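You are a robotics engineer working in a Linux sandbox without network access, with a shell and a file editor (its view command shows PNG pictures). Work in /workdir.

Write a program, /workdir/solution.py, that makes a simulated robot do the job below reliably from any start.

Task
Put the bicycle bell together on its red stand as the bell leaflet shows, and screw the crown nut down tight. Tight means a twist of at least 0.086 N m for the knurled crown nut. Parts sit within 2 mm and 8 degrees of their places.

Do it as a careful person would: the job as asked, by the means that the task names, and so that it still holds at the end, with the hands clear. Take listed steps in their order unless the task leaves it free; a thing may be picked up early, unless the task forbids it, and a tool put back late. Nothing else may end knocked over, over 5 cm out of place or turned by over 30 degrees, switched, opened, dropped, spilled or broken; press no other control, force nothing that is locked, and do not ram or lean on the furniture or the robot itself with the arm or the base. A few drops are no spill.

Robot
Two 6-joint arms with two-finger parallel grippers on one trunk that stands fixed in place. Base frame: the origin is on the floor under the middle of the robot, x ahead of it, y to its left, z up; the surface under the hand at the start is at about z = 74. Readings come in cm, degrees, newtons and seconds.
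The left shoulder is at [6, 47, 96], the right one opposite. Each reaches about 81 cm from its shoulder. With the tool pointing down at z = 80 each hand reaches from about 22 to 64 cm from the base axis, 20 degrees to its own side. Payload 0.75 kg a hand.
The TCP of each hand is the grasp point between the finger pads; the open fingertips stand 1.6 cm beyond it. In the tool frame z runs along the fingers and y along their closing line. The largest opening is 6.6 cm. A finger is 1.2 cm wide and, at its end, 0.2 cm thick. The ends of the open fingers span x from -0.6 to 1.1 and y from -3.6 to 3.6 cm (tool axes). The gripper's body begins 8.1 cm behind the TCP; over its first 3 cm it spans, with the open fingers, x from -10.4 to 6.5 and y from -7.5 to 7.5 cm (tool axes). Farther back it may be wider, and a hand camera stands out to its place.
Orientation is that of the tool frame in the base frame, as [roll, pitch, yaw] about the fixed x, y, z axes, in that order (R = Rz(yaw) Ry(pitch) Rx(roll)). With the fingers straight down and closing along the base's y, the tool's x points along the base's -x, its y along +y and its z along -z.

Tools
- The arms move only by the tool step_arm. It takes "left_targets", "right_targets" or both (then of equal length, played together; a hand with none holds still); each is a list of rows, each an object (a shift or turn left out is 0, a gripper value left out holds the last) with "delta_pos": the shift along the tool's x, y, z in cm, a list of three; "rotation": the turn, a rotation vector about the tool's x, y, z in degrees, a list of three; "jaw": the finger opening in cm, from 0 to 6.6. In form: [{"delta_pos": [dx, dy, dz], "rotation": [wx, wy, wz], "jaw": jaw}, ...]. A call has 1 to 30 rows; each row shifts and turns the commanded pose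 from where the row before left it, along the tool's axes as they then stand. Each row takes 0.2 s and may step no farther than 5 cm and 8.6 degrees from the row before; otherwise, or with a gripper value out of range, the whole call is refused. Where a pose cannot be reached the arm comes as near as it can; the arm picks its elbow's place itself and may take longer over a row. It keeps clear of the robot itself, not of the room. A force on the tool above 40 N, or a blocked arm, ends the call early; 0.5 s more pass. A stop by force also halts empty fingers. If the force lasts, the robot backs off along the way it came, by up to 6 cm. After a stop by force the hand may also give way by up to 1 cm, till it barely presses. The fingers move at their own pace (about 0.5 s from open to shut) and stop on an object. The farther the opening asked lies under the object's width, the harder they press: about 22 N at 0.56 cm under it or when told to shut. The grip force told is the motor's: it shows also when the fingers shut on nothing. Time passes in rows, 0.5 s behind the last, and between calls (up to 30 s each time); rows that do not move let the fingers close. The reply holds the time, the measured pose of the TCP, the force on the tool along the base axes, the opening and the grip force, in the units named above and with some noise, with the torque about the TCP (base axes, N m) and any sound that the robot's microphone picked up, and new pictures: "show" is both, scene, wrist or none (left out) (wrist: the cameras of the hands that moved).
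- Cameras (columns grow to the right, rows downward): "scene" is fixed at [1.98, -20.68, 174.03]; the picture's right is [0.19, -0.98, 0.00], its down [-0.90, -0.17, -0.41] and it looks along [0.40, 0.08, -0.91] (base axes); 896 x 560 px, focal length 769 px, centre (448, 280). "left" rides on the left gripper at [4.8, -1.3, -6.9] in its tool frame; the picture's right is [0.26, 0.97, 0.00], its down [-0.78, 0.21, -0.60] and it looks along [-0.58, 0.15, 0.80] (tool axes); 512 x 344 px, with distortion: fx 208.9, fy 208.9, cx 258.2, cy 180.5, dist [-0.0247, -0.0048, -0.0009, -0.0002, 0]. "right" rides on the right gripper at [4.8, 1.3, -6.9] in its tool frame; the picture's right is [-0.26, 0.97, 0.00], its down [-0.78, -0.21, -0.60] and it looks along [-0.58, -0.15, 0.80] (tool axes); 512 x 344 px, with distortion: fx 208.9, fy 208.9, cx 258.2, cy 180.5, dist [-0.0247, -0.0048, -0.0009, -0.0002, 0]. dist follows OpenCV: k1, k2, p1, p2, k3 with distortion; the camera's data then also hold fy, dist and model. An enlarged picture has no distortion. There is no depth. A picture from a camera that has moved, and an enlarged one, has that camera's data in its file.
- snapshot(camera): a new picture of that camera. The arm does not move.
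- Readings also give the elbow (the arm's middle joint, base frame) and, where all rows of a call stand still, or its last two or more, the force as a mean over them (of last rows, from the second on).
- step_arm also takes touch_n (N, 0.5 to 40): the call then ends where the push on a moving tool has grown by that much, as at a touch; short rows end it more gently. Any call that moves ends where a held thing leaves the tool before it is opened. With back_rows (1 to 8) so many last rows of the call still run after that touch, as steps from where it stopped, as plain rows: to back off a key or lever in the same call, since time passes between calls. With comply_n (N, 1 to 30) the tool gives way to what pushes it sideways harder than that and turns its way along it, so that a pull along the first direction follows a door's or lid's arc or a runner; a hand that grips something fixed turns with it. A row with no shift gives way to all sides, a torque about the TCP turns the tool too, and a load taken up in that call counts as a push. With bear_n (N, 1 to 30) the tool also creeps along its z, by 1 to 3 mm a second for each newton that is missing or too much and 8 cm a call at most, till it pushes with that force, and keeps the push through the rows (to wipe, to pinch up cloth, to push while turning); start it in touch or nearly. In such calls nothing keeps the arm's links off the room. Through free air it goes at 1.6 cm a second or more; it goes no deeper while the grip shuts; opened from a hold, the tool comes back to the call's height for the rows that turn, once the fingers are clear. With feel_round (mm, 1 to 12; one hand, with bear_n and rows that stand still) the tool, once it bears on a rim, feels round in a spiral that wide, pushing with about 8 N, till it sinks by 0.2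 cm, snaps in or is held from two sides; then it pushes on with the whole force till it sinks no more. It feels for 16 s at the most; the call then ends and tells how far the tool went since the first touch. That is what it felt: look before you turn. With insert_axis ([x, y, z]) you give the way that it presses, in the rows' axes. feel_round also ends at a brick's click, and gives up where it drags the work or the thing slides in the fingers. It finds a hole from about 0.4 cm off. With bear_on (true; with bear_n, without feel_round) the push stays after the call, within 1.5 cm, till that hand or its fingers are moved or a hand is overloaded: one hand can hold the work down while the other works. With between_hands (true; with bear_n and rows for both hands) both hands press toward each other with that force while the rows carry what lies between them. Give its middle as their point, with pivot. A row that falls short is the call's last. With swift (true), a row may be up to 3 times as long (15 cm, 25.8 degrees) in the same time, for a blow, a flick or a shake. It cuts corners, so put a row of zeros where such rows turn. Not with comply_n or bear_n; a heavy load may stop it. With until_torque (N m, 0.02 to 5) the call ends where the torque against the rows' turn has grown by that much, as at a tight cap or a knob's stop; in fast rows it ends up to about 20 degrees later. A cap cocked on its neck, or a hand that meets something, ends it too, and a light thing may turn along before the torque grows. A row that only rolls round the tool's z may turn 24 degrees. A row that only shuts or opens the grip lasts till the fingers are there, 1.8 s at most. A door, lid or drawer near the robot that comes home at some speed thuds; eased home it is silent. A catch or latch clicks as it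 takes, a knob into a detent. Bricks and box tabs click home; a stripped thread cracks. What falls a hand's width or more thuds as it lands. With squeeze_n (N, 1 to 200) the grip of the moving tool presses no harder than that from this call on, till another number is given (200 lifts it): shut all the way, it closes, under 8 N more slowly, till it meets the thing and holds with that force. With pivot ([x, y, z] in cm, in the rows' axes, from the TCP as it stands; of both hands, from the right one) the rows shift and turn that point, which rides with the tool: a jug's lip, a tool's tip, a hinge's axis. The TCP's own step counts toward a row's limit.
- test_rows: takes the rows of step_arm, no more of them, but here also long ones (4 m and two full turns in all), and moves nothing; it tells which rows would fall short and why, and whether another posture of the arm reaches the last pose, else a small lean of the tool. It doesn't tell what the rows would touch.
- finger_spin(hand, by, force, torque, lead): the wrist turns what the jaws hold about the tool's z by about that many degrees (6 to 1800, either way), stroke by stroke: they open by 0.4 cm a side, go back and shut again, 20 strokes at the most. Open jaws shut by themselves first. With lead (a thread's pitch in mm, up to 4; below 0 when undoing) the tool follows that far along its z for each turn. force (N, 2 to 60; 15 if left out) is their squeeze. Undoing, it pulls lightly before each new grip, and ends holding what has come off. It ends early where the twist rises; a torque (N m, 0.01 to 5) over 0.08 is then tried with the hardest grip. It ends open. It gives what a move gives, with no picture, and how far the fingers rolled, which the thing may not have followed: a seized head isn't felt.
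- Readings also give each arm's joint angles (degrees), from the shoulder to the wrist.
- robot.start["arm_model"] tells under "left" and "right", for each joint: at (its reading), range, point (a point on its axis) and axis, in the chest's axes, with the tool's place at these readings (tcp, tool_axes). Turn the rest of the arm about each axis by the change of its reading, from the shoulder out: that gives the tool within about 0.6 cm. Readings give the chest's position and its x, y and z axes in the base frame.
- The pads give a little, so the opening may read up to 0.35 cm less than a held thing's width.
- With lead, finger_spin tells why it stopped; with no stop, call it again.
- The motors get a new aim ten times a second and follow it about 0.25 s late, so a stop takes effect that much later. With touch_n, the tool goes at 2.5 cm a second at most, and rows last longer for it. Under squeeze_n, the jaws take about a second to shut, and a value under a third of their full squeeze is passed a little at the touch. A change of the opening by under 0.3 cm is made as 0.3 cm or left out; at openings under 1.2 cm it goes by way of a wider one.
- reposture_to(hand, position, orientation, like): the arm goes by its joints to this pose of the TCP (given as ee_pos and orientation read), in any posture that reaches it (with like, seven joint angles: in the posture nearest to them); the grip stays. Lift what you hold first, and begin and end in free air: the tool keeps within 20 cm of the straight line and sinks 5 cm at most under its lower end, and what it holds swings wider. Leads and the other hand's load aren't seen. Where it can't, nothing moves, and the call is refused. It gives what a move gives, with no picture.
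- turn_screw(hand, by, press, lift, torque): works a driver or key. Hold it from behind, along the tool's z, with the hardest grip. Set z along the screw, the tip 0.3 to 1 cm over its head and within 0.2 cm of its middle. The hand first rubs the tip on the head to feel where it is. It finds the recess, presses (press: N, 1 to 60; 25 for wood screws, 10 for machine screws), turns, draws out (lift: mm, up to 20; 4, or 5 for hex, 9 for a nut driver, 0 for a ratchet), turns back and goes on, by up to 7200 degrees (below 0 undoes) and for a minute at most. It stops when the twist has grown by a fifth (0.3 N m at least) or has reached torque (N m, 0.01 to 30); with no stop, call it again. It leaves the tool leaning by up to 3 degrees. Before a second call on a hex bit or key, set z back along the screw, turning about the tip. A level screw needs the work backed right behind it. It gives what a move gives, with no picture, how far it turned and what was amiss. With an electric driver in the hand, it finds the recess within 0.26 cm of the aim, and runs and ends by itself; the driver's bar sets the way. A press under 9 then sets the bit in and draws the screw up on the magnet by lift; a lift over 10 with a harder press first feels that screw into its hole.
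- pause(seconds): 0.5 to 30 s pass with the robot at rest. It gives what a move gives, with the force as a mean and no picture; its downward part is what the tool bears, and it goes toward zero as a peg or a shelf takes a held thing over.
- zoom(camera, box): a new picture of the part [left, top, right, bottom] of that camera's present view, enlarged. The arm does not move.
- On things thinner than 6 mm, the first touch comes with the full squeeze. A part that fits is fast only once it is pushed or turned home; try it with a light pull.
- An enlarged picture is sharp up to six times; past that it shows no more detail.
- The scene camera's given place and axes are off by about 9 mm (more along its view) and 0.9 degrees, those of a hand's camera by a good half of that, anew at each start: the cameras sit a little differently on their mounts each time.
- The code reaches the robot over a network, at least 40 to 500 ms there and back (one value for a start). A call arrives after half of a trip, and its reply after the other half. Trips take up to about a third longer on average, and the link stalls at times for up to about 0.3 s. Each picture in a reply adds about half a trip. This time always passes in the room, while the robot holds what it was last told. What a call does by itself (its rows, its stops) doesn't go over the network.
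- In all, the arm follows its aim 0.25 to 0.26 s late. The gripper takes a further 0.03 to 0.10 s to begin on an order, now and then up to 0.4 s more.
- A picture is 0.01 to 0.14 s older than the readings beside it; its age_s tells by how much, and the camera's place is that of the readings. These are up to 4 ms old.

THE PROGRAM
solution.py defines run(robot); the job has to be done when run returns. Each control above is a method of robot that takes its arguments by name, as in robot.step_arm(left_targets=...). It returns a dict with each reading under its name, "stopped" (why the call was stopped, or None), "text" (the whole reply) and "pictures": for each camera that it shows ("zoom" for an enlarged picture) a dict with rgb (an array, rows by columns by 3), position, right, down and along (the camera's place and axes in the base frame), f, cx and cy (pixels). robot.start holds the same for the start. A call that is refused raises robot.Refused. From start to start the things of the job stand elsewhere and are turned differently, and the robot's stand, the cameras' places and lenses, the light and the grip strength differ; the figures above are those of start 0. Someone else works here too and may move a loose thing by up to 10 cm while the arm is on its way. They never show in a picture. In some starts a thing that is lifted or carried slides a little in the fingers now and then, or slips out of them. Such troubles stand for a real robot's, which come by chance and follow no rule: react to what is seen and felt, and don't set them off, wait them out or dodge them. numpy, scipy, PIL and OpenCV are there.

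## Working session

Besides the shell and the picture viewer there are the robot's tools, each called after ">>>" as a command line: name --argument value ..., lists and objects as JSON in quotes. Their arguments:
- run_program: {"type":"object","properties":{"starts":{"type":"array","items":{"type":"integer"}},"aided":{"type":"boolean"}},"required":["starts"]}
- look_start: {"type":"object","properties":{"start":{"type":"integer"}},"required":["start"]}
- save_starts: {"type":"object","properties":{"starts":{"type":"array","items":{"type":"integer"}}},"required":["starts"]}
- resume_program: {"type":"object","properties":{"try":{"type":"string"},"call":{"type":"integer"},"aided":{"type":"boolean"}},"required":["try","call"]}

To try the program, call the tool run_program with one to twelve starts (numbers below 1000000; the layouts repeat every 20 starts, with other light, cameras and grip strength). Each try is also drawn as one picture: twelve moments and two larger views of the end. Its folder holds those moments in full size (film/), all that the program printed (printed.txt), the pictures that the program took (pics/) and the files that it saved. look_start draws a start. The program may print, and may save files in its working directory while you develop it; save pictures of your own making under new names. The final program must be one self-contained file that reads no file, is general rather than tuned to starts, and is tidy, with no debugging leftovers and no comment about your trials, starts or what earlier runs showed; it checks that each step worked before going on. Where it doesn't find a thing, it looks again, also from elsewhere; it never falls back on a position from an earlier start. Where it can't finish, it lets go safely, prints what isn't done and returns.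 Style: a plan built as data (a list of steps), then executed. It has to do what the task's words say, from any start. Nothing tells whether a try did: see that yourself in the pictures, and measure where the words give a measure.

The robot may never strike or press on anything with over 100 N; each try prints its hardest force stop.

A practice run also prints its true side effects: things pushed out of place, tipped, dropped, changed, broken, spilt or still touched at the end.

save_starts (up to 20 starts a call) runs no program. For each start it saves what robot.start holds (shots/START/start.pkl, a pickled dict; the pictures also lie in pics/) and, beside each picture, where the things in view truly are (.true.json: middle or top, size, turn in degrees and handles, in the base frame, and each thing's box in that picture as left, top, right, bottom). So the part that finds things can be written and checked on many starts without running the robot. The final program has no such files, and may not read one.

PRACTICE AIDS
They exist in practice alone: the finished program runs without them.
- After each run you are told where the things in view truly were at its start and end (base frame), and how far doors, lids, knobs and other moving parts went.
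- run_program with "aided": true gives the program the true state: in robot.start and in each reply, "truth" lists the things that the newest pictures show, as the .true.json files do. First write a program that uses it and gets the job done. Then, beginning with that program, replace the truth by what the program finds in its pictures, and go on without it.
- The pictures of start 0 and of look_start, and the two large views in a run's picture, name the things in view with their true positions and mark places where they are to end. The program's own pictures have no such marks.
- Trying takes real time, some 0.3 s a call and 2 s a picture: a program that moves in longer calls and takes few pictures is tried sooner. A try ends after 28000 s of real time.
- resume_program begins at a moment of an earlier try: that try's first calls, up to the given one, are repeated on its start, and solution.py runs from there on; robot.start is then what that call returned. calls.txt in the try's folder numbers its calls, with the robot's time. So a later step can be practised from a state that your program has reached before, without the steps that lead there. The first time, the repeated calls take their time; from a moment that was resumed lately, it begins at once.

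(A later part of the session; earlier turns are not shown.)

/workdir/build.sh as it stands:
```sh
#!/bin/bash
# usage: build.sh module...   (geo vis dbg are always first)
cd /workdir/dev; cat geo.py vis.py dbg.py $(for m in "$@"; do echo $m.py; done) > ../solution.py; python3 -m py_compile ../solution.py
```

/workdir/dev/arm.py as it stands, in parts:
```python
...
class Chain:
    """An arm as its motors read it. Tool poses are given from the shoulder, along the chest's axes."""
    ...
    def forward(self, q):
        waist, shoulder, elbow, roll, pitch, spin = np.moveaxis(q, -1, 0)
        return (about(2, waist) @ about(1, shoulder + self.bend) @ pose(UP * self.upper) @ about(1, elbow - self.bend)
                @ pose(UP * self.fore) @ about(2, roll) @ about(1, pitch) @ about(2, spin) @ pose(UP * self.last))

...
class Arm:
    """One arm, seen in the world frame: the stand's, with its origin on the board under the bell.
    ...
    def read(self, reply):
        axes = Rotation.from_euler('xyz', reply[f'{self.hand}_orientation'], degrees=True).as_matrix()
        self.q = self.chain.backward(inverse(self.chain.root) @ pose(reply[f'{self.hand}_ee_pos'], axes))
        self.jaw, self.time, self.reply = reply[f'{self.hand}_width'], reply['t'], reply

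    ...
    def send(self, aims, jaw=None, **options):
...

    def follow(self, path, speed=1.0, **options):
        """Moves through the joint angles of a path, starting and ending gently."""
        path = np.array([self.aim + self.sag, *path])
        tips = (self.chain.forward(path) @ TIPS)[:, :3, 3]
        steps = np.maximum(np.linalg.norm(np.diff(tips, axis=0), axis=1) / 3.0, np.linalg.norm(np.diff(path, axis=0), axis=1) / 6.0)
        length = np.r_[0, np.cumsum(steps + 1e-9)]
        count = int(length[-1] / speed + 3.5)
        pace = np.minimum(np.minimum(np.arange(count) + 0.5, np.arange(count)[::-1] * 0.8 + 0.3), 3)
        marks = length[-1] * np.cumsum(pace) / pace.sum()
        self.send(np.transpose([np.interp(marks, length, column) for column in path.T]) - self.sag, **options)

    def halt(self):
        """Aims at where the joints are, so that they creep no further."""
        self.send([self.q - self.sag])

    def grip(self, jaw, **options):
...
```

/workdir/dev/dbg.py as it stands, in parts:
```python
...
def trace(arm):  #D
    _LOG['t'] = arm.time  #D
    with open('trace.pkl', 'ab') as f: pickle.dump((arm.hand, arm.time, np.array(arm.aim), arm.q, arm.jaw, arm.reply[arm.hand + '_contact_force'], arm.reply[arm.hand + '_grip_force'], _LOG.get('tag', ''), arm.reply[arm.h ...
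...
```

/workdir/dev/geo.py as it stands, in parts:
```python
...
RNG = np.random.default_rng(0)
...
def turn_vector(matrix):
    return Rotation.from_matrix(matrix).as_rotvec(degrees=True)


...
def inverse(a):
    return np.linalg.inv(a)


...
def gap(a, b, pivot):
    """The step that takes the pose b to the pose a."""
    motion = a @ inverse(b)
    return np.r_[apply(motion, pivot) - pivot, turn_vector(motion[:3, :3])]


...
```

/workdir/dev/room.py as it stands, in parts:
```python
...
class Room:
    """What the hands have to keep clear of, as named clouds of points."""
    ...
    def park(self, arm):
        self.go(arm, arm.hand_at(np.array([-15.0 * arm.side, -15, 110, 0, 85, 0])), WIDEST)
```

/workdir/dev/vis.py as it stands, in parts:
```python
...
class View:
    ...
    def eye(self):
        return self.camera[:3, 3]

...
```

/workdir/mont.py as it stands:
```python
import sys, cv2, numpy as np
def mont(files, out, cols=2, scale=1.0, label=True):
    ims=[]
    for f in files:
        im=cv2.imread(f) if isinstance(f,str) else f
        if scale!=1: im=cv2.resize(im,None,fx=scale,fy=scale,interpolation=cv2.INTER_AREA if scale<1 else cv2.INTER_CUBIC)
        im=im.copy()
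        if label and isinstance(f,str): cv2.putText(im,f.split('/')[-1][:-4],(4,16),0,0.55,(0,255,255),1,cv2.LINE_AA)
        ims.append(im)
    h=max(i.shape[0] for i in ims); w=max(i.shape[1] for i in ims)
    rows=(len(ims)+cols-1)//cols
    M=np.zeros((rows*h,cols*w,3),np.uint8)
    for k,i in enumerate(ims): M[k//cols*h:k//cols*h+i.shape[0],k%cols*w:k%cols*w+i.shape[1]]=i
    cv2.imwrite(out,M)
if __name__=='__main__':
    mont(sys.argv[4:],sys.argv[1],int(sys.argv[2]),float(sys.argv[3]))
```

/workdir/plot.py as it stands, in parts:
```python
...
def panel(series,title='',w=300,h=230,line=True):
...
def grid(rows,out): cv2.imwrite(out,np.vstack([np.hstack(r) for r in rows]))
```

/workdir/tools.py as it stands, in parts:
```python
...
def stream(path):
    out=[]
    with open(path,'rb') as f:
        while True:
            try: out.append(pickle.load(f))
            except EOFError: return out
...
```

```bash
cd /workdir; cat dev/kit.py dev/room.py dev/cal.py dev/e11.py
```

```text
# ---------------------------------------------------------------- the kit

BOARD, TABLE = (-14.0, 12.0, -26.0, 26.0), -0.9
BELL = np.array([0.0, 0.0, 7.0])
PLATE = 6.21
LEVER_PIN, GEAR_PIN, SPRING_PIN = (-1.7, -0.8), (-0.1, 1.5), (0.9, -1.6)

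FOOT = soft_box(-4.5, 4.5, -6.5, 6.5, 0.0, 1.98, 0.27)
CRADLE = join([soft_box(x, x + 0.79, y, y + 1.58, 1.7, 5.19, 0.25) for x in (-1.49, 0.7) for y in (-5.79, 4.21)])
HANDLEBAR = lathe([(0, -6.39), (1.06, -6.39), (1.06, 6.39), (0, 6.39)], count=32).at(pose((0, 0, 4.33)) @ about(0, 90))
BASE = join([lathe([(0, 5.92), (2.7, 5.92), (2.7, PLATE), (0, PLATE)], count=48),
             loft([[(*(2.55 * a), PLATE), (*(2.55 * a), 6.51), (*(2.7 * a), 6.51), (*(2.7 * a), PLATE)]
                   for a in circle(40, -94, 176)]),
             pin(0.53, PLATE, 6.49, 0), pin(0.38, 6.49, 8.75, 0.05), pin(0.245, 8.75, 9.7, 0.105),
             pin(0.2, PLATE, 7.08, 0.08, LEVER_PIN), pin(0.2, PLATE, 7.08, 0.08, GEAR_PIN),
             pin(0.35, PLATE, 6.45, 0, SPRING_PIN), pin(0.15, 6.45, 7.07, 0.07, SPRING_PIN)])
STAND = FOOT + CRADLE + HANDLEBAR + BASE
SURROUNDINGS = join([box(0, 0.5, -50, -5, 0, 33).at(pose((16.2, 0, TABLE)) @ about(1, 36)), box(16, 30, -5, 45, 4.5, 5)])


# ---------------------------------------------------------------- keeping clear

DOWN = about(1, 180)
ATTITUDES = np.array([about(2, yaw) @ about(1, pitch) @ about(0, roll) @ DOWN for yaw in range(0, 360, 15)
                      for pitch in range(-45, 46, 9) for roll in range(-30, 31, 10)])


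def floor(points, margin=0.1):
    x, y = points[..., 0], points[..., 1]
    on_board = (x > BOARD[0] - margin) & (x < BOARD[1] + margin) & (y > BOARD[2] - margin) & (y < BOARD[3] + margin)
    return np.where(on_board, 0.0, TABLE)


def between(start, end, count):
    """Poses on the straight way from one pose to another, without the first."""
    step = gap(end, start, start[:3, 3])
    return np.array([nudge(step * k / count, start[:3, 3]) @ start for k in range(1, count + 1)])


class Room:
    """What the hands have to keep clear of, as named clouds of points."""

    def __init__(self):
        self.clouds = {'base': BASE.cloud(0.14), 'stand': (FOOT + CRADLE + HANDLEBAR).cloud(0.5),
                       'surroundings': SURROUNDINGS.cloud(2.0)}

    def points(self, skip=()):
        return np.concatenate([cloud for name, cloud in self.clouds.items() if name not in skip])

    def clearance(self, hands, narrow, wide, skip=()):
        """For each pose of the hand, how near the gripper comes to anything."""
        corners = apply(hands, gripper_corners(wide))
        points = self.points(skip)
        points = points[np.linalg.norm(points - hands[:, :3, 3].mean(0), axis=1) < 22 + np.ptp(hands[:, :3, 3], axis=0).max()]
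        nearest = np.min(corners[..., 2] - floor(corners, 0.3), axis=1)
        return np.minimum(nearest, gripper_distance(apply(inverse(hands), points), narrow, wide).min(1, initial=9))

    def load_clearance(self, hands, load, skip=()):
        """For each pose of the hand, how near the points that it carries come to anything."""
        points = apply(hands, load)
        distance = cKDTree(self.points(skip)).query(points, distance_upper_bound=3)[0]
        return np.minimum(distance, points[..., 2] - floor(points)).min(1)

    def route(self, arm, goal, jaw, load=None):
        """Joint angles that lead to the goal, rising as little as keeps the hand and its load clear."""
        start, best = arm.pose, (-np.inf, None)
        for rise in (0, 2, 4, 7, 11, 16):
            ends = []
            for end in (start, goal):
                height = min(rise, max(20 - end[2, 3], 0))
                inward = unit((arm.shoulder - end[:3, 3]) * (1, 1, 0)) * max(height - 4, 0) * 0.4
                ends.append(arm.joints_for(between(end, pose(UP * height + inward) @ end, 4)))
            count = int(np.abs(ends[1][-1] - ends[0][-1]).max() / 4) + 6
            path = np.r_[ends[0], np.linspace(ends[0][-1], ends[1][-1], count), ends[1][::-1], arm.joints_for(goal)[None]]
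            hands = arm.hand_at(path)
            room = self.clearance(hands, min(jaw, arm.jaw), max(jaw, arm.jaw))
            if load is not None:
                room = np.minimum(room, self.load_clearance(hands, load))
            away = np.minimum(*(np.linalg.norm(hands[:, :3, 3] - end[:3, 3], axis=1) + least
                                for end, least in ((start, min(room[0], 0.4) - 0.2), (goal, min(room[-1], 0.4) - 0.2))))
            spare = np.min(room - np.minimum(away * np.where(away > 0, 0.4, 1), 2.0)) - 3 * np.any(path[:, 2] < 16)
            if spare > best[0]:
                best = spare, path
            if spare >= 0:
                break
        return best[1]

    def go(self, arm, goal, jaw=None, load=None):
        arm.follow(self.route(arm, goal, arm.jaw if jaw is None else jaw, load), jaw=jaw)
        arm.halt()

    def vantage(self, arm, point, distance, cost, margin=1.5):
        """The cheapest free pose from which the camera sees the point between the open fingers."""
        eye = inverse(arm.palm)[:3, 3]
        hands = pose(point) @ ATTITUDES @ pose(-eye - distance * unit((0.6, 0, 0.9) - eye))
        joints = arm.joints_for(hands)
        allowed = arm.chain.allows(joints)
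        hands, joints = hands[allowed], joints[allowed]
        order = np.argsort(cost(unit(apply(hands, eye) - point), joints))
        for first in range(0, len(order), 20):
            batch = hands[order[first:first + 20]]
            free = batch[self.clearance(batch, WIDEST, WIDEST) > margin]
            if len(free):
                return free[0]
        return None

    def park(self, arm):
        self.go(arm, arm.hand_at(np.array([-15.0 * arm.side, -15, 110, 0, 85, 0])), WIDEST)


# ---------------------------------------------------------------- calibration

# Views of the stand: its distance from the camera, and the wrist's three angles.
STAND_VIEWS = ((25, 0, 70, 0), (22, 0, 50, -50), (21, 25, 75, -110), (20, 0, 75, -160), (20, -25, 60, -60), (19, 0, 35, 20),
               (19, 25, 65, 70), (18, -15, 70, 150), (30, 0, 100, 90))


def red_patches(view):
    """The places where the stand may be, by the red patches of a picture, the likeliest first."""
    red, green, blue = cv2.GaussianBlur(view.rgb, (0, 0), 1.5).astype(float).transpose(2, 0, 1) + 4
    mask = (red > 1.55 * green) & (red - green > 3.5 * (green - blue)) & (red > 35)
    mask = cv2.morphologyEx(mask.astype(np.uint8), cv2.MORPH_CLOSE, np.ones((11, 11), np.uint8))
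    found = []
    for contour in cv2.findContours(mask, cv2.RETR_EXTERNAL, cv2.CHAIN_APPROX_SIMPLE)[0]:
        flat = view.on_level(contour[:, 0], 1.7)[:, :2].astype(np.float32)
        middle, size, _ = cv2.minAreaRect(flat)
        found.append((np.linalg.norm(np.sort(size) - (10, 14)), np.array([*middle, 0])))
    return [place for misfit, place in sorted(found, key=lambda item: item[0])[:3] if misfit < 9]


def best_fit(view, mesh, guess, covariance, enough, tries, **options):
    best, spread = Match(guess), np.linalg.cholesky(covariance)
    for _ in range(tries):
        match = fit([view], mesh, guess, spread, **options)
        if match.score > 0.2 and np.trace(covariance[:3, :3]) > 0.1:
            match = fit([view], mesh, match.pose, np.array([0.1, 0.1, 0.1, 0.7, 0.7, 0.7]), **options)
        best = max(best, match, key=lambda m: m.score)
        if best.score > enough:
            break
    return best


def find_stand(arm, room):
    """Looks down at the table till the stand is recognised, and ties the arm to it."""
    for waist, shoulder, elbow, pitch in ((-45, 20, 62, 105), (-35, 15, 70, 105), (-55, 25, 55, 105), (-45, 5, 80, 85)):
        arm.follow([np.array([waist * arm.side, shoulder, elbow, 0, pitch, 0])], jaw=WIDEST)
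        arm.halt()
        wide = arm.picture(apply(arm.camera_at(arm.q), (0, 0, 30)), 60)
        for place in red_patches(wide):
            view = arm.picture(place + 4 * UP, 24)
            match = best_fit(view, STAND, pose(place), np.diag([0.6, 0.6, 1, 3, 3, 3]) ** 2, 0.45, 8, cover=view.fingers,
                             pivot=place + 4 * UP)
            note('stand?', place, match.score)  #D
            if match.score > 0.38:
                arm.learn(view, match, BELL)
                return
    raise Setback('the red stand was not found')


def see_stand(arm, cover=None, span=13, tries=6):
    view = arm.picture(BELL - 2.5 * UP, span)
    cover = view.fingers if cover is None else view.fingers + cover
    return view, best_fit(view, STAND, pose(), arm.doubt(arm.q, BELL), 0.45, tries, cover=cover, pivot=BELL)


def calibrate(arm, room):
    find_stand(arm, room)
    for distance, roll, pitch, spin in STAND_VIEWS:
        wish = np.array([roll * arm.side, pitch, spin * arm.side])
        goal = room.vantage(arm, BELL - 2 * UP, distance, lambda _, q: np.linalg.norm((q[:, 3:] - wish) * (1, 1, 0.5), axis=1), 3)
        if goal is not None:
            room.go(arm, goal)
            view, match = see_stand(arm)
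            show(view, STAND.at(match.pose), 'stand %.2f' % match.score)  #D
            if match.score > 0.38:
                arm.learn(view, match, BELL)
    if len(arm.sightings) < 6:
        raise Setback('the stand was not seen well enough')


def find_fingertips(arm, room):
    """Measures where the fingers are from the camera, with the bare board behind them."""
    for y in (17, 10, 22):
        room.go(arm, room.vantage(arm, np.array([-3.0, y * arm.side, 0]), 17, lambda sight, q: np.abs(q[:, 5]) / 200 - sight[:, 2]))
        seen = []
        for jaw in (2.0, WIDEST):
            arm.grip(jaw)
            view = arm.picture(apply(arm.pose, (-0.6, 0, -0.8)), 6.5 if jaw > 3 else 4)
            seen.append((view, arm.jaw))
        step, covariance = np.zeros(6), np.diag([0.4, 0.4, 0.5, 0.6, 0.6, 0.6]) ** 2
        scores = []
        for view, jaw in seen[::-1] + seen:
            view.camera = inverse(arm.palm)
            belief = Belief(nudge(step, np.zeros(3)), covariance)
            match = best_fit(view, fingers(jaw, 2), belief.pose, covariance + 1e-5 * np.eye(6), 0.8, 6)
            scores.append(match.score)
            belief.take(match, 1e-5 * np.eye(6))
            step, covariance = gap(belief.pose, pose(), np.zeros(3)), belief.covariance
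            show(view, fingers(jaw, 2).at(belief.pose), 'fingers %.2f' % match.score)  #D
        note('fingers', step, scores)  #D
        if min(scores[2:]) > 0.65:
            arm.palm = arm.palm @ belief.pose
            return
    raise Setback('the fingertips were not seen well enough')
def run(robot):
    room=Room(); arms=[Arm(robot,h) for h in ('left','right')]
    for a in arms: room.park(a)
    T={}
    for t in robot.step_arm(left_targets=[{}],show='scene')['truth']+robot.start['truth']: T.setdefault(t['name'],np.array(t['centre']))
    S=T['bell stand']*(1,1,0)+(0,0,74.9)
    names={'thumb lever':'lever','return spring':'spring','white gear':'gear','brass pinion':'pinion','green rotor':'rotor','striker ring':'ring','chrome dome':'dome','knurled crown nut':'nut'}
    for a in arms:
        _LOG['tag']='cal'; calibrate(a,room); note(a.errors); find_fingertips(a,room)
        for i in range(4):
            goal=room.vantage(a,BELL,14,lambda s,q:np.abs(q[:,5]-a.side*(-150,-120,-40,-150)[i])/100+np.abs(q[:,3])/50-s[:,2]); room.go(a,goal)
            _LOG['tag']='settle'; t=a.time; a.settle(goal,.015); note('settle',a.time-t,gap(goal,a.pose,goal[:3,3]))
            for k in range(14):
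                g=pose((0,0,min(a.pose[2,3]-goal[2,3]-.05,0)))@goal; a.creep(g); note('   down',gap(a.pose,goal,goal[:3,3]))
            _LOG['tag']='cal'; a.halt()
        for nm,short in names.items():
            if nm not in T: continue
            P=T[nm]-S
            if (P[1]+S[1]>0)!=(a.hand=='left'): continue
            _LOG['tag']=short
            for az,el in ((0,90),(180,50),(90,50),(0,55),(-90,50),(-135*a.side,30)):
                d=np.array([*(circle(1,az,az+360)[0]*np.cos(np.radians(el))),np.sin(np.radians(el))])
                g=room.vantage(a,P,14,lambda s,q:np.degrees(np.arccos(np.clip(s@d,-1,1)))+np.abs(q-a.q).max(1)/20)
                if g is None: continue
                room.go(a,g); a.picture(P,{'lever':7,'dome':7.5}.get(short,3))
        _LOG['tag']='survey'
        for x,y in ((-8,20),(-8,8),(5,20),(5,8),(-8,32),(5,32)):
            P=np.array([x,y*a.side,0.]); g=room.vantage(a,P,26,lambda s,q:-s[:,2]+np.abs(q-a.q).max(1)/2000)
            if g is not None: room.go(a,g); a.picture(P,20)
        room.park(a)
    pickle.dump((T,S),open('truth.pkl','wb'))
```

```bash
cd /workdir; cat an6.py; cat tools.py | head -80; cat plot.py; ls runs/013_start1 | head -30; ls runs
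```

```text
from tools import *
from plot import *
rows=[]
for run in sys.argv[1:]:
    T=stream(run+'/trace.pkl'); segs=[]; cur=[]
    for a,b in zip(T,T[1:]):
        if b[7]=='settle' and a[0]==b[0]: cur.append((b[2]-a[3],b[3]-a[3],b[1]-a[1]))
        elif cur: segs.append(cur); cur=[]
    rows.append([panel([(np.array([c[0][j] for c in s]),np.array([c[1][j] for c in s])) for s in segs],'%s j%d dt%.2f'%(run[-7:],j+1,segs[0][3][2]),w=330,h=300,line=False) for j in range(6)])
grid(rows,'pics/a.png')
import pickle,sys,time,glob,os
exec(open('/workdir/dev/geo.py').read()); exec(open('/workdir/dev/vis.py').read())
np.set_printoptions(precision=3, suppress=True, linewidth=200)
from mont import mont
def loadviews(run):
    V={}
    for d in pickle.load(open(run+'/log.pkl','rb')):
        d['rgb']=cv2.imread(run+'/'+d['name']+'.png')[:,:,::-1].copy()
        U,_,W=np.linalg.svd(np.stack([d['right'],d['down'],d['along']],1))
        v=View(d,pose(d['position'],U@W)); v.d=d; v.read=v.camera.copy(); V[d['name']]=v
    return V
def overlay(v,mesh,cover=None,k=2,crop=None,text='',gain=1.):
    im=cv2.resize(np.clip(v.rgb[:,:,::-1]*float(gain),0,255).astype(np.uint8),None,fx=k,fy=k,interpolation=cv2.INTER_CUBIC)
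    P=v.outline(mesh,cover,4./k*1.5)[0]; uv=(v.project(P)[0]+.5)*k-.5
    for p in uv: cv2.circle(im,tuple(np.round(p*4).astype(int)),3,(0,255,0),-1,cv2.LINE_AA,2)
    if crop is not None:
        c=(uv.min(0)+uv.max(0))/2 if len(uv) else np.array(im.shape[1::-1])/2
        im=cv2.getRectSubPix(im,crop,(float(c[0]),float(c[1])))
    cv2.putText(im,text,(4,16),0,.55,(0,255,255),1,cv2.LINE_AA)
    return im
def bundle(groups,build,par,free,widths=(3,2,1.5,1,1),prior=.1,cover=None):
    """groups: [views, pose, spread]; refines shape parameters and one pose for each group"""
    par=dict(par)
    for width in widths:
        M=build(par); Ms=[build({**par,k:par[k]+1e-4}) for k in free]
        n=len(free); H=np.eye(n)/prior**2; g=np.zeros(n); blocks=[]
        for G in groups:
            views,T,spread=G[:3]; A=[];B=[];W=[];Y=[]
            for v in views:
                P,N,w,e,sh=v.outline(M.at(T),cover(v) if cover else None,3.)
                if not len(P): continue
                off,cl=v.steps(P,N,int(3*width)+2); near=cl*np.exp(-.5*(off/width)**2); tot=near.sum(1)
                R=v.rates(P,N,T[:3,3]); pt=lambda m:m.edges[e,0]*(1-sh[:,None])+m.edges[e,1]*sh[:,None]
                A.append(np.stack([np.sum(((pt(m)-pt(M))/1e-4)@T[:3,:3].T*R[:,:3],1) for m in Ms],1)); B.append(R*spread)
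                W.append(w*tot/(tot+.25)); Y.append((near*off).sum(1)/(tot+1e-9))
            A,B,W,Y=map(np.concatenate,(A,B,W,Y)); C=np.linalg.inv((B.T*W)@B+np.eye(6)); AB=(A.T*W)@B
            H+=(A.T*W)@A-AB@C@AB.T; g+=A.T@(W*Y)-AB@C@(B.T@(W*Y)); blocks.append((C,AB,B.T@(W*Y)))
        d=np.linalg.solve(H,g)
        for k,x in zip(free,d): par[k]+=x
        for G,(C,AB,b) in zip(groups,blocks): G[1]=nudge(G[2]*(C@(b-AB.T@d)),G[1][:3,3])@G[1]
    sd=np.sqrt(np.diag(np.linalg.inv(H)))
    print(', '.join('%s=%.3f(%d)'%(k,par[k],s*1000) for k,s in zip(free,sd)))
    return par
def general(par,free,items,widths,verbose=True):
    """items: (view, build(par)->mesh in the view's world, cover(par) or None); free: {name: sigma}"""
    par=dict(par); p0=dict(par); keys=list(free); sg=np.array([free[k] for k in keys])
    for width in widths:
        H=np.diag(1/sg**2); g=np.array([p0[k]-par[k] for k in keys])/sg**2; sc=[]
        for v,build,cover,*dep in items:
            M=build(par); P,N,w,e,sh=v.outline(M,cover(par) if cover else None,3.)
            if not len(P): continue
            off,cl=v.steps(P,N,int(2.5*width)+2); near=cl*np.exp(-.5*(off/width)**2); tot=near.sum(1)
            R=v.rates(P,N,np.zeros(3))[:,:3]; pt=lambda m:m.edges[e,0]*(1-sh[:,None])+m.edges[e,1]*sh[:,None]
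            A=np.stack([np.sum((pt(build({**par,k:par[k]+1e-4}))-pt(M))/1e-4*R,1) if (not dep or dep[0](k)) else np.zeros(len(P)) for k in keys],1)
            W=w*tot/(tot+.25)/max(1,width/2)**2; Y=(near*off).sum(1)/(tot+1e-9)
            H+=(A.T*W)@A; g+=A.T@(W*Y); sc.append((w*near.max(1)).sum()/w.sum())
        for k,x in zip(keys,np.linalg.solve(H,g)): par[k]+=x
    sd=np.sqrt(np.diag(np.linalg.inv(H)))
    if verbose: print(np.round(sc,2)); print(', '.join('%s=%.3f(%d)'%(k,par[k],s*1000) for k,s in zip(keys,sd) if not k.startswith('_')))
    return par
def six(par,n): return np.array([par[n+str(i)] for i in range(6)])
def addsix(par,free,n,sg,val=np.zeros(6)):
    for i in range(6): par[n+str(i)]=val[i]; free[n+str(i)]=sg[i//3]
def stream(path):
    out=[]
    with open(path,'rb') as f:
        while True:
            try: out.append(pickle.load(f))
            except EOFError: return out
def views(run):
    V={}
    for d in stream(run+'/views.pkl'):
        d['rgb']=cv2.imdecode(d['png'],1); v=View(d,d['camera']); v.d=d; v.n=d['n']; v.tag=d['tag']; v.q=d['q']; v.hand=d['hand']; v.jaw=d['jaw']; V[v.n]=v
    return V
import numpy as np, cv2
COL=[(200,0,0),(0,0,220),(0,150,0),(180,0,180),(0,140,200),(90,90,90)]
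def panel(series,title='',w=300,h=230,line=True):
    im=np.full((h,w,3),255,np.uint8)
    S=[(np.arange(len(s)),np.asarray(s)) if not isinstance(s,tuple) else (np.asarray(s[0]),np.asarray(s[1])) for s in series]
    x0=min(s[0].min() for s in S);x1=max(s[0].max() for s in S)+1e-9;y0=min(s[1].min() for s in S);y1=max(s[1].max() for s in S)+1e-9
    T=lambda x,y:np.stack([42+(x-x0)/(x1-x0)*(w-50),h-18-(y-y0)/(y1-y0)*(h-36)],-1).astype(np.int32)
    for y in np.linspace(y0,y1,5):
        p=T(np.array([x0,x1]),np.array([y,y])); cv2.line(im,tuple(p[0]),tuple(p[1]),(225,225,225)); cv2.putText(im,'%.2f'%y,(0,p[0,1]+3),0,.35,(0,0,0))
    cv2.putText(im,'%.2f'%x0,(30,h-4),0,.35,(0,0,0)); cv2.putText(im,'%.2f'%x1,(w-45,h-4),0,.35,(0,0,0)); cv2.putText(im,title,(60,11),0,.4,(0,0,0))
    for s,c in zip(S,COL*9):
        P=T(*s)
        if line: cv2.polylines(im,[P],False,c,1,cv2.LINE_AA)
        for p in P: cv2.circle(im,tuple(p),2,c,-1)
    return im
def grid(rows,out): cv2.imwrite(out,np.vstack([np.hstack(r) for r in rows]))
calls.txt
film
film.png
log.txt
pics
printed.txt
s001.jpg
s002.jpg
s003.jpg
s004.jpg
s005.jpg
s006.jpg
s007.jpg
s008.jpg
s009.jpg
s010.jpg
s011.jpg
s012.jpg
s013.jpg
solution.py
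trace.pkl
views.pkl
002_start14
003_start14
004_start0
005_start0
006_start0
007_start0
008_start0
009_start13
009_start18
009_start3
010_start1
010_start10
010_start17
010_start9
011_start1
011_start3
012_start1
012_start13
013_start1
013_start14
013_start6
```

```bash
cd /workdir; export OMP_NUM_THREADS=1; cat > an7.py <<'E'
from tools import *
from plot import *
exec(open('dev/dbg.py').read()); exec(open('dev/arm.py').read())
st=pickle.load(open('shots/1/start.pkl','rb')); ch=Chain(st,'left')
rows=[]
for run in sys.argv[1:]:
    T=[t for t in stream(run+'/trace.pkl') if t[0]=='left']
    A=np.array([t[2] for t in T]); Q=np.array([t[3] for t in T]); F=np.array([np.r_[t[5],t[8]] for t in T])
    tau=[]
    for q,f in zip(Q,F):
        P=ch.forward(q); J=np.array([gap(ch.forward(q+.01*e),P,P[:3,3])/.01 for e in np.eye(6)])
        J[:,:3]*=180/np.pi/100
        tau.append(J@f)
    tau=np.array(tau)
    rows.append([panel([((A-Q)[:,j],tau[:,j])],'%s j%d'%(run[-7:],j+1),w=330,h=300,line=False) for j in range(6)])
grid(rows,'pics/a.png')
E
python3 an7.py runs/013_start1 runs/013_start6 runs/013_start14; head -20 runs/013_start1/calls.txt | cut -c1-200
```

```text
1 3.2 s step_arm
2 4.1 s step_arm
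3 8.4 s step_arm
4 9.2 s step_arm
5 10.1 s step_arm
6 13.9 s step_arm
7 14.8 s step_arm
8 14.9 s zoom
9 15.2 s zoom
10 17.6 s step_arm
11 18.7 s step_arm
12 18.8 s zoom
13 19.1 s zoom
14 21.7 s step_arm
15 22.6 s step_arm
16 22.7 s zoom
17 23.0 s zoom
18 25.7 s step_arm
19 26.5 s step_arm
20 26.7 s zoom
```

View /workdir/pics/a.png

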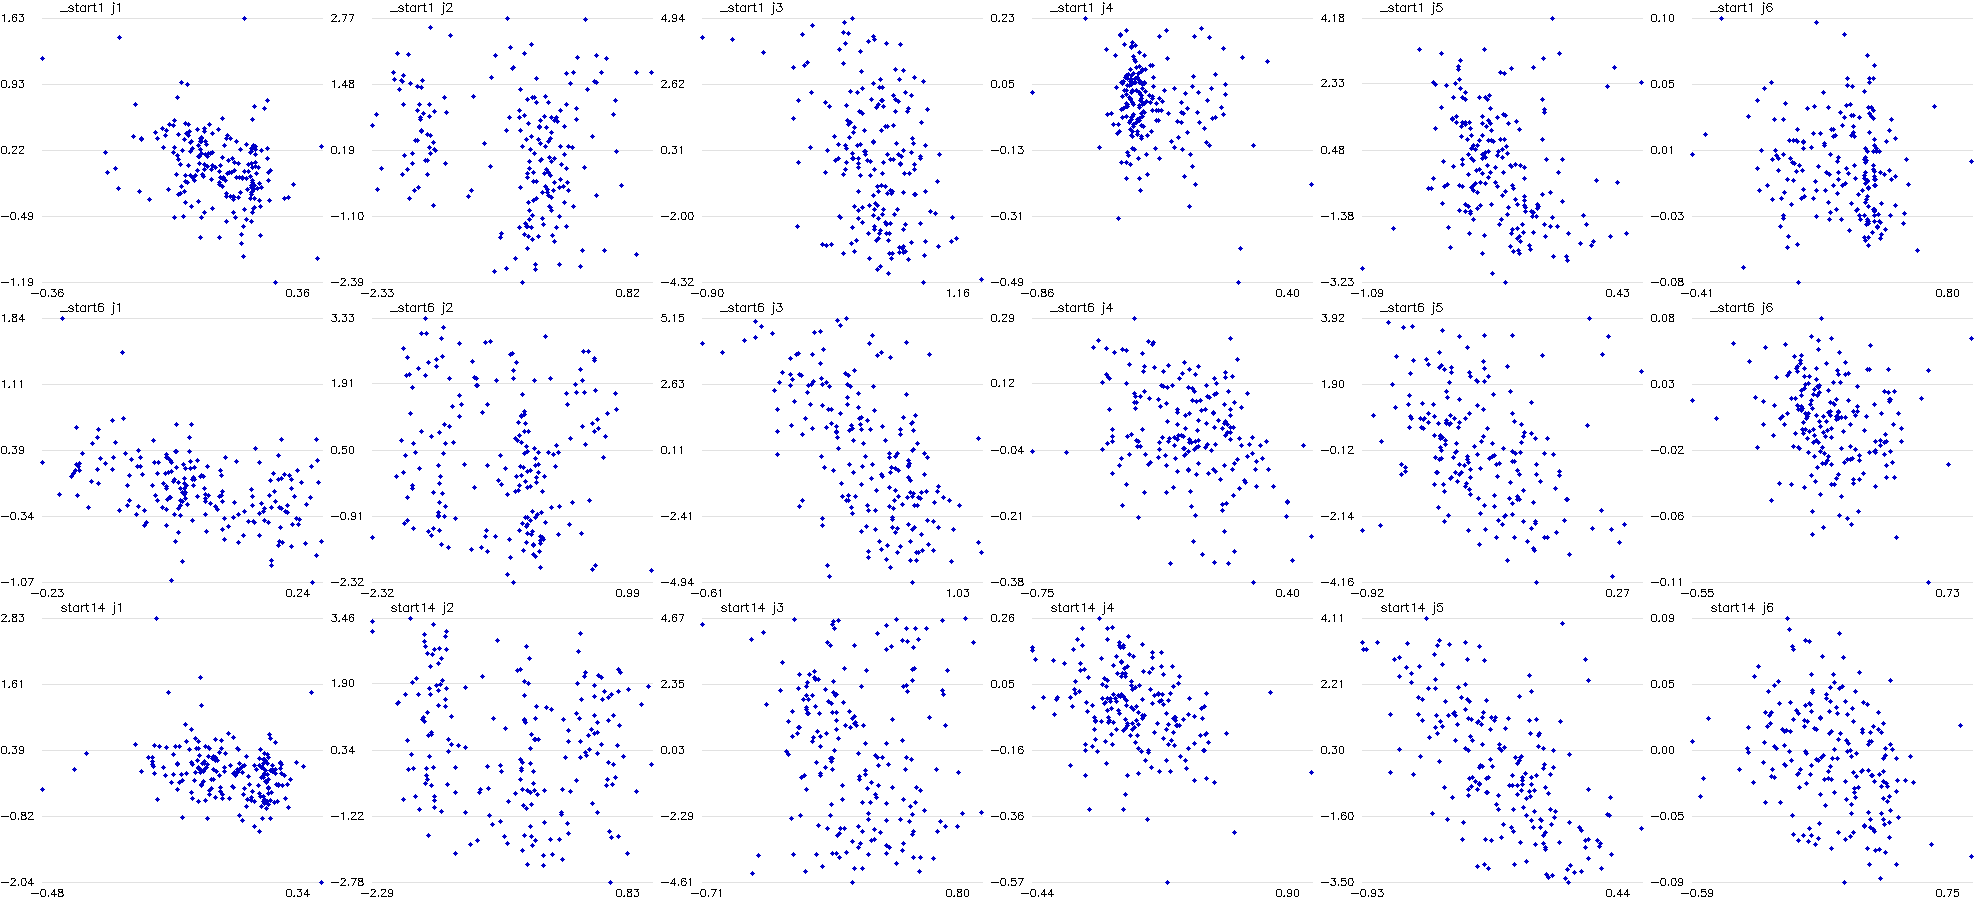

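```bash
cd /workdir; python3 - <<'E'
import re
s=open('dev/arm.py').read()
old=s[s.index('    def follow('):s.index('    def halt(')]
new='''    def follow(self, path, speed=1.0, **options):
        """Moves through the joint angles of a path, starting and ending gently."""
        corners = np.array([self.aim + self.sag, *path])
        path = np.concatenate([np.linspace(a, b, int(np.abs(b - a).max() / 2) + 2) for a, b in zip(corners, corners[1:])])
        tools = self.chain.forward(path)
        steps = inverse(tools[:-1]) @ tools[1:]
        steps = np.maximum.reduce([np.linalg.norm(steps[:, :3, 3], axis=1) / 4.0, np.abs(np.diff(path, axis=0)).max(1) / 7.5,
                                   np.linalg.norm(turn_vector(steps[:, :3, :3]), axis=1) / 7.5])
        length = np.r_[0, np.cumsum(steps + 1e-9)]
        count = int(length[-1] / speed + 4.5)
        pace = np.minimum(np.minimum(np.arange(count) + 0.5, np.arange(count)[::-1] * 0.8 + 0.3), 3)
        marks = length[-1] * np.cumsum(pace) / pace.sum()
        self.send(np.transpose([np.interp(marks, length, column) for column in path.T]) - self.sag, **options)

'''
s=s.replace(old,new); open('dev/arm.py','w').write(s)
E
cat > dev/e12.py <<'E'
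def run(robot):
    room=Room(); arms=[Arm(robot,h) for h in ('left','right')]
    for a in arms: room.park(a)
    L=[]
    band=np.array([.23,1.5,.45,.35,.38,.35]); mid=np.array([0,-.8,.25,0,-.27,0])
    for a in arms:
        for k,q in enumerate(([-50,36,36,0,80,-140],[-45,12,78,25,90,-40]) if a.side>0 else ([-50,30,48,-20,70,100],)):
            q=np.array(q,float)*(a.side,1,1,a.side,1,a.side)
            a.follow([q]); print(a.reply[a.hand+'_ee_pos'])
            u=np.zeros(6)
            for i in range(70):
                u=RNG.uniform(-1.25,1.25,6)*band+mid
                q0=a.q.copy(); t0=a.time; aim=a.q+u
                a.send([aim]); r=[(a.time,a.q.copy(),a.reply[a.hand+'_joint angles'],a.reply[a.hand+'_contact_force'])]
                robot_r=robot.pause(seconds=2.5); a.read(robot_r); r.append((a.time,a.q.copy(),a.reply[a.hand+'_joint angles'],a.reply[a.hand+'_contact_force'],a.reply[a.hand+'_moment']))
                L.append((a.hand,k,t0,q0,aim,r))
        room.park(a)
    pickle.dump(L,open('id.pkl','wb'))
E
./build.sh arm kit room cal e12; cat fake.py | head -40
```

```text
# a picture-less stand-in for the robot, for catching plain errors
import pickle,numpy as np,os
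os.makedirs('/tmp/w',exist_ok=True); os.chdir('/tmp/w')
exec(open('/workdir/solution.py').read())
st=pickle.load(open('/workdir/shots/1/start.pkl','rb'))
class R: start=st
a=Arm(R,'left'); b=Arm(R,'right'); print(a.q,st['left_joint angles'],b.q,st['right_joint angles'],a.chain.upper,a.chain.fore,a.chain.last,a.chain.bend,a.palm,a.pose)
room=Room(); print({k:len(v) for k,v in room.clouds.items()})
import time
for arm in (a,b):
  for distance, roll, pitch, spin in STAND_VIEWS:
    t=time.time(); wish = np.array([roll * arm.side, pitch, spin * arm.side])
    goal = room.vantage(arm, BELL - 2 * UP, distance, lambda _, q: np.linalg.norm((q[:, 3:] - wish) * (1, 1, 0.5), axis=1))
    p=room.route(arm,goal,6.6); print(arm.joints_for(goal),goal[:3,3],len(p),arm.hand_at(p)[:,2,3].max(),time.time()-t); arm.q=p[-1]
for q in ((-45, 20, 62,0, 105,0),[-15.0, -15, 110, 0, 85, 0]): print(a.hand_at(np.array(q))[:3,3],a.camera_at(np.array(q))[:3,2:].T)
```

>>> run_program --starts '[21,26]'

```text
start 21: the program ran to its end; ended at 840 s after 431 calls; force stops 0; side effects: none; picture: runs/014_start21/film.png
truly, at the start (base frame, cm): thumb lever middle [33.0, -8.2, 75.6], turned 31.0 degrees; return spring middle [33.9, 8.1, 75.2], turned -58.0 degrees; white gear middle [35.5, 12.5, 75.9], turned -90.0 degrees; brass pinion middle [35.5, 20.0, 76.0], turned -90.0 degrees; green rotor middle [43.5, 13.5, 76.2], turned -90.0 degrees; striker ring middle [43.8, 21.0, 75.9], turned -90.0 degrees; striker ring middle [50.6, 21.0, 75.9], turned -90.0 degrees; chrome dome middle [44.9, -13.0, 76.0], turned 166.0 degrees; knurled crown nut middle [34.7, -16.4, 75.5], turned -27.0 degrees; bell stand middle [44.0, 1.0, 79.7], turned -90.0 degrees; bell board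 middle [43.0, 1.0, 75.1], turned -90.0 degrees; bell leaflet middle [70.0, -26.5, 87.3], turned -90.0 degrees
truly, at the end (base frame, cm): thumb lever middle [33.0, -8.2, 75.6], turned 31.0 degrees; return spring middle [33.9, 8.1, 75.2], turned -58.0 degrees; white gear middle [35.5, 12.5, 75.9], turned -90.0 degrees; brass pinion middle [35.5, 20.0, 76.0], turned -90.0 degrees; green rotor middle [43.5, 13.5, 76.2], turned -90.0 degrees; striker ring middle [43.8, 21.0, 75.9], turned -90.0 degrees; striker ring middle [50.6, 21.0, 75.9], turned -90.0 degrees; chrome dome middle [44.9, -13.0, 76.0], turned 166.0 degrees; knurled crown nut middle [34.7, -16.4, 75.5], turned -27.0 degrees; cage nut middle [54.0, -51.5, 76.1], turned -90.0 degrees; cage nut middle [54.0, -58.0, 76.1], turned -90.0 degrees; dust shield middle [60.5, -51.5, 75.9], turned -90.0 degrees; dust shield middle [60.5, -58.0, 75.9], turned -90.0 degrees; worn pulley middle [55.0, -65.5, 76.1], turned -90.0 degrees; bell leaflet middle [70.0, -26.5, 87.3], turned -90.0 degrees
[44.86, 1.04, 109.08]
[41.85, 22.73, 105.38]
[39.49, 2.56, 110.02]

start 26: the program ran to its end; ended at 986 s after 431 calls; force stops 0; side effects: none; picture: runs/014_start26/film.png
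truly, at the start (base frame, cm): thumb lever middle [36.1, -10.0, 75.6], turned 171.0 degrees; return spring middle [36.6, 14.6, 75.2], turned -149.0 degrees; white gear middle [40.5, 17.5, 75.9], turned -90.0 degrees; brass pinion middle [40.5, 25.0, 76.0], turned -90.0 degrees; green rotor middle [48.5, 18.5, 76.2], turned -90.0 degrees; striker ring middle [48.8, 26.0, 75.9], turned -90.0 degrees; striker ring middle [55.6, 26.0, 75.9], turned -90.0 degrees; chrome dome middle [55.3, -26.7, 75.1], turned 36.0 degrees; knurled crown nut middle [49.2, -12.9, 75.5], turned 58.0 degrees; bell stand middle [49.0, 6.0, 79.7], turned -90.0 degrees; bell board middle [48.0, 6.0, 75.1], turned -90.0 degrees; folded orange t-shirt middle [77.5, 34.2, 77.1], turned -89.0 degrees; folded orange t-shirt middle [78.0, 34.8, 75.0], turned -91.0 degrees
truly, at the end (base frame, cm): thumb lever middle [36.1, -10.0, 75.6], turned 171.0 degrees; return spring middle [36.6, 14.6, 75.2], turned -149.0 degrees; white gear middle [40.5, 17.5, 75.9], turned -90.0 degrees; brass pinion middle [40.5, 25.0, 76.0], turned -90.0 degrees; green rotor middle [48.5, 18.5, 76.2], turned -90.0 degrees; striker ring middle [48.8, 26.0, 75.9], turned -90.0 degrees; striker ring middle [55.6, 26.0, 75.9], turned -90.0 degrees; chrome dome middle [55.3, -26.7, 75.1], turned 36.0 degrees; knurled crown nut middle [49.2, -12.9, 75.5], turned 58.0 degrees; cage nut middle [59.0, -46.5, 76.1], turned -90.0 degrees; cage nut middle [59.0, -53.0, 76.1], turned -90.0 degrees; dust shield middle [65.5, -46.5, 75.9], turned -90.0 degrees; worn pulley middle [60.0, -60.5, 76.1], turned -90.0 degrees; dust shield middle [65.5, -53.0, 75.9], turned -90.0 degrees
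[44.67, 1.03, 108.74]
[41.74, 22.75, 105.31]
[39.39, 2.42, 110.14]
```

```bash
cd /workdir; export OMP_NUM_THREADS=1; cat > an8.py <<'E'
from tools import *
from plot import *
rows=[]
for run in sys.argv[1:]:
    L=pickle.load(open(run+'/id.pkl','rb'))
    G=[[l for l in L if (l[0],l[1])==g] for g in (('left',0),('left',1),('right',0))]
    for g in G:
        d=np.array([np.array(l[5][1][2])[[0,1,3,4,5,6]]-l[5][1][1] for l in g]); print('joint reading - IK',d.mean(0),d.std(0),'dt',g[3][5][0][0]-g[3][2],g[3][5][1][0]-g[3][5][0][0])
    rows.append([panel([(np.array([(l[4]-l[3])[j] for l in g]),np.array([(l[5][0][1]-l[3])[j] for l in g])) for g in G],'%s j%d first'%(run[-7:],j+1),w=330,h=260,line=False) for j in range(6)])
    rows.append([panel([(np.array([(l[4]-l[5][0][1])[j] for l in g]),np.array([(l[5][1][1]-l[5][0][1])[j] for l in g])) for g in G],'%s j%d hold'%(run[-7:],j+1),w=330,h=260,line=False) for j in range(6)])
grid(rows,'pics/a.png')
E
python3 an8.py runs/014_start21 runs/014_start26
```

```text
joint reading - IK [104.166   0.065  -0.119 -12.571   0.008 279.696] [2.842 0.444 0.893 7.325 0.452 0.953] dt 0.6999999999999993 3.1000000000000014
joint reading - IK [ 96.781   0.062  -0.062 -48.676   0.039  88.043] [4.584 0.043 0.056 1.026 0.054 5.641] dt 0.8000000000000114 3.0
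joint reading - IK [-0.011  0.028 -0.026 -0.045 -0.008 -0.041] [0.031 0.049 0.087 0.049 0.067 0.049] dt 0.7999999999999545 3.1000000000000227
joint reading - IK [114.331   0.052  -0.1   -45.466   0.008 284.053] [ 6.369  0.062  0.107 23.303  0.078  1.823] dt 1.1000000000000014 3.3999999999999986
joint reading - IK [110.773   0.045  -0.079 -78.443   0.055 107.467] [11.749  0.042  0.05  16.639  0.055 15.401] dt 1.1999999999999886 3.3000000000000114
joint reading - IK [-0.006 -0.005 -0.007 -0.044  0.008 -0.032] [0.033 0.041 0.058 0.053 0.059 0.047] dt 1.1000000000000227 3.3999999999999773
```

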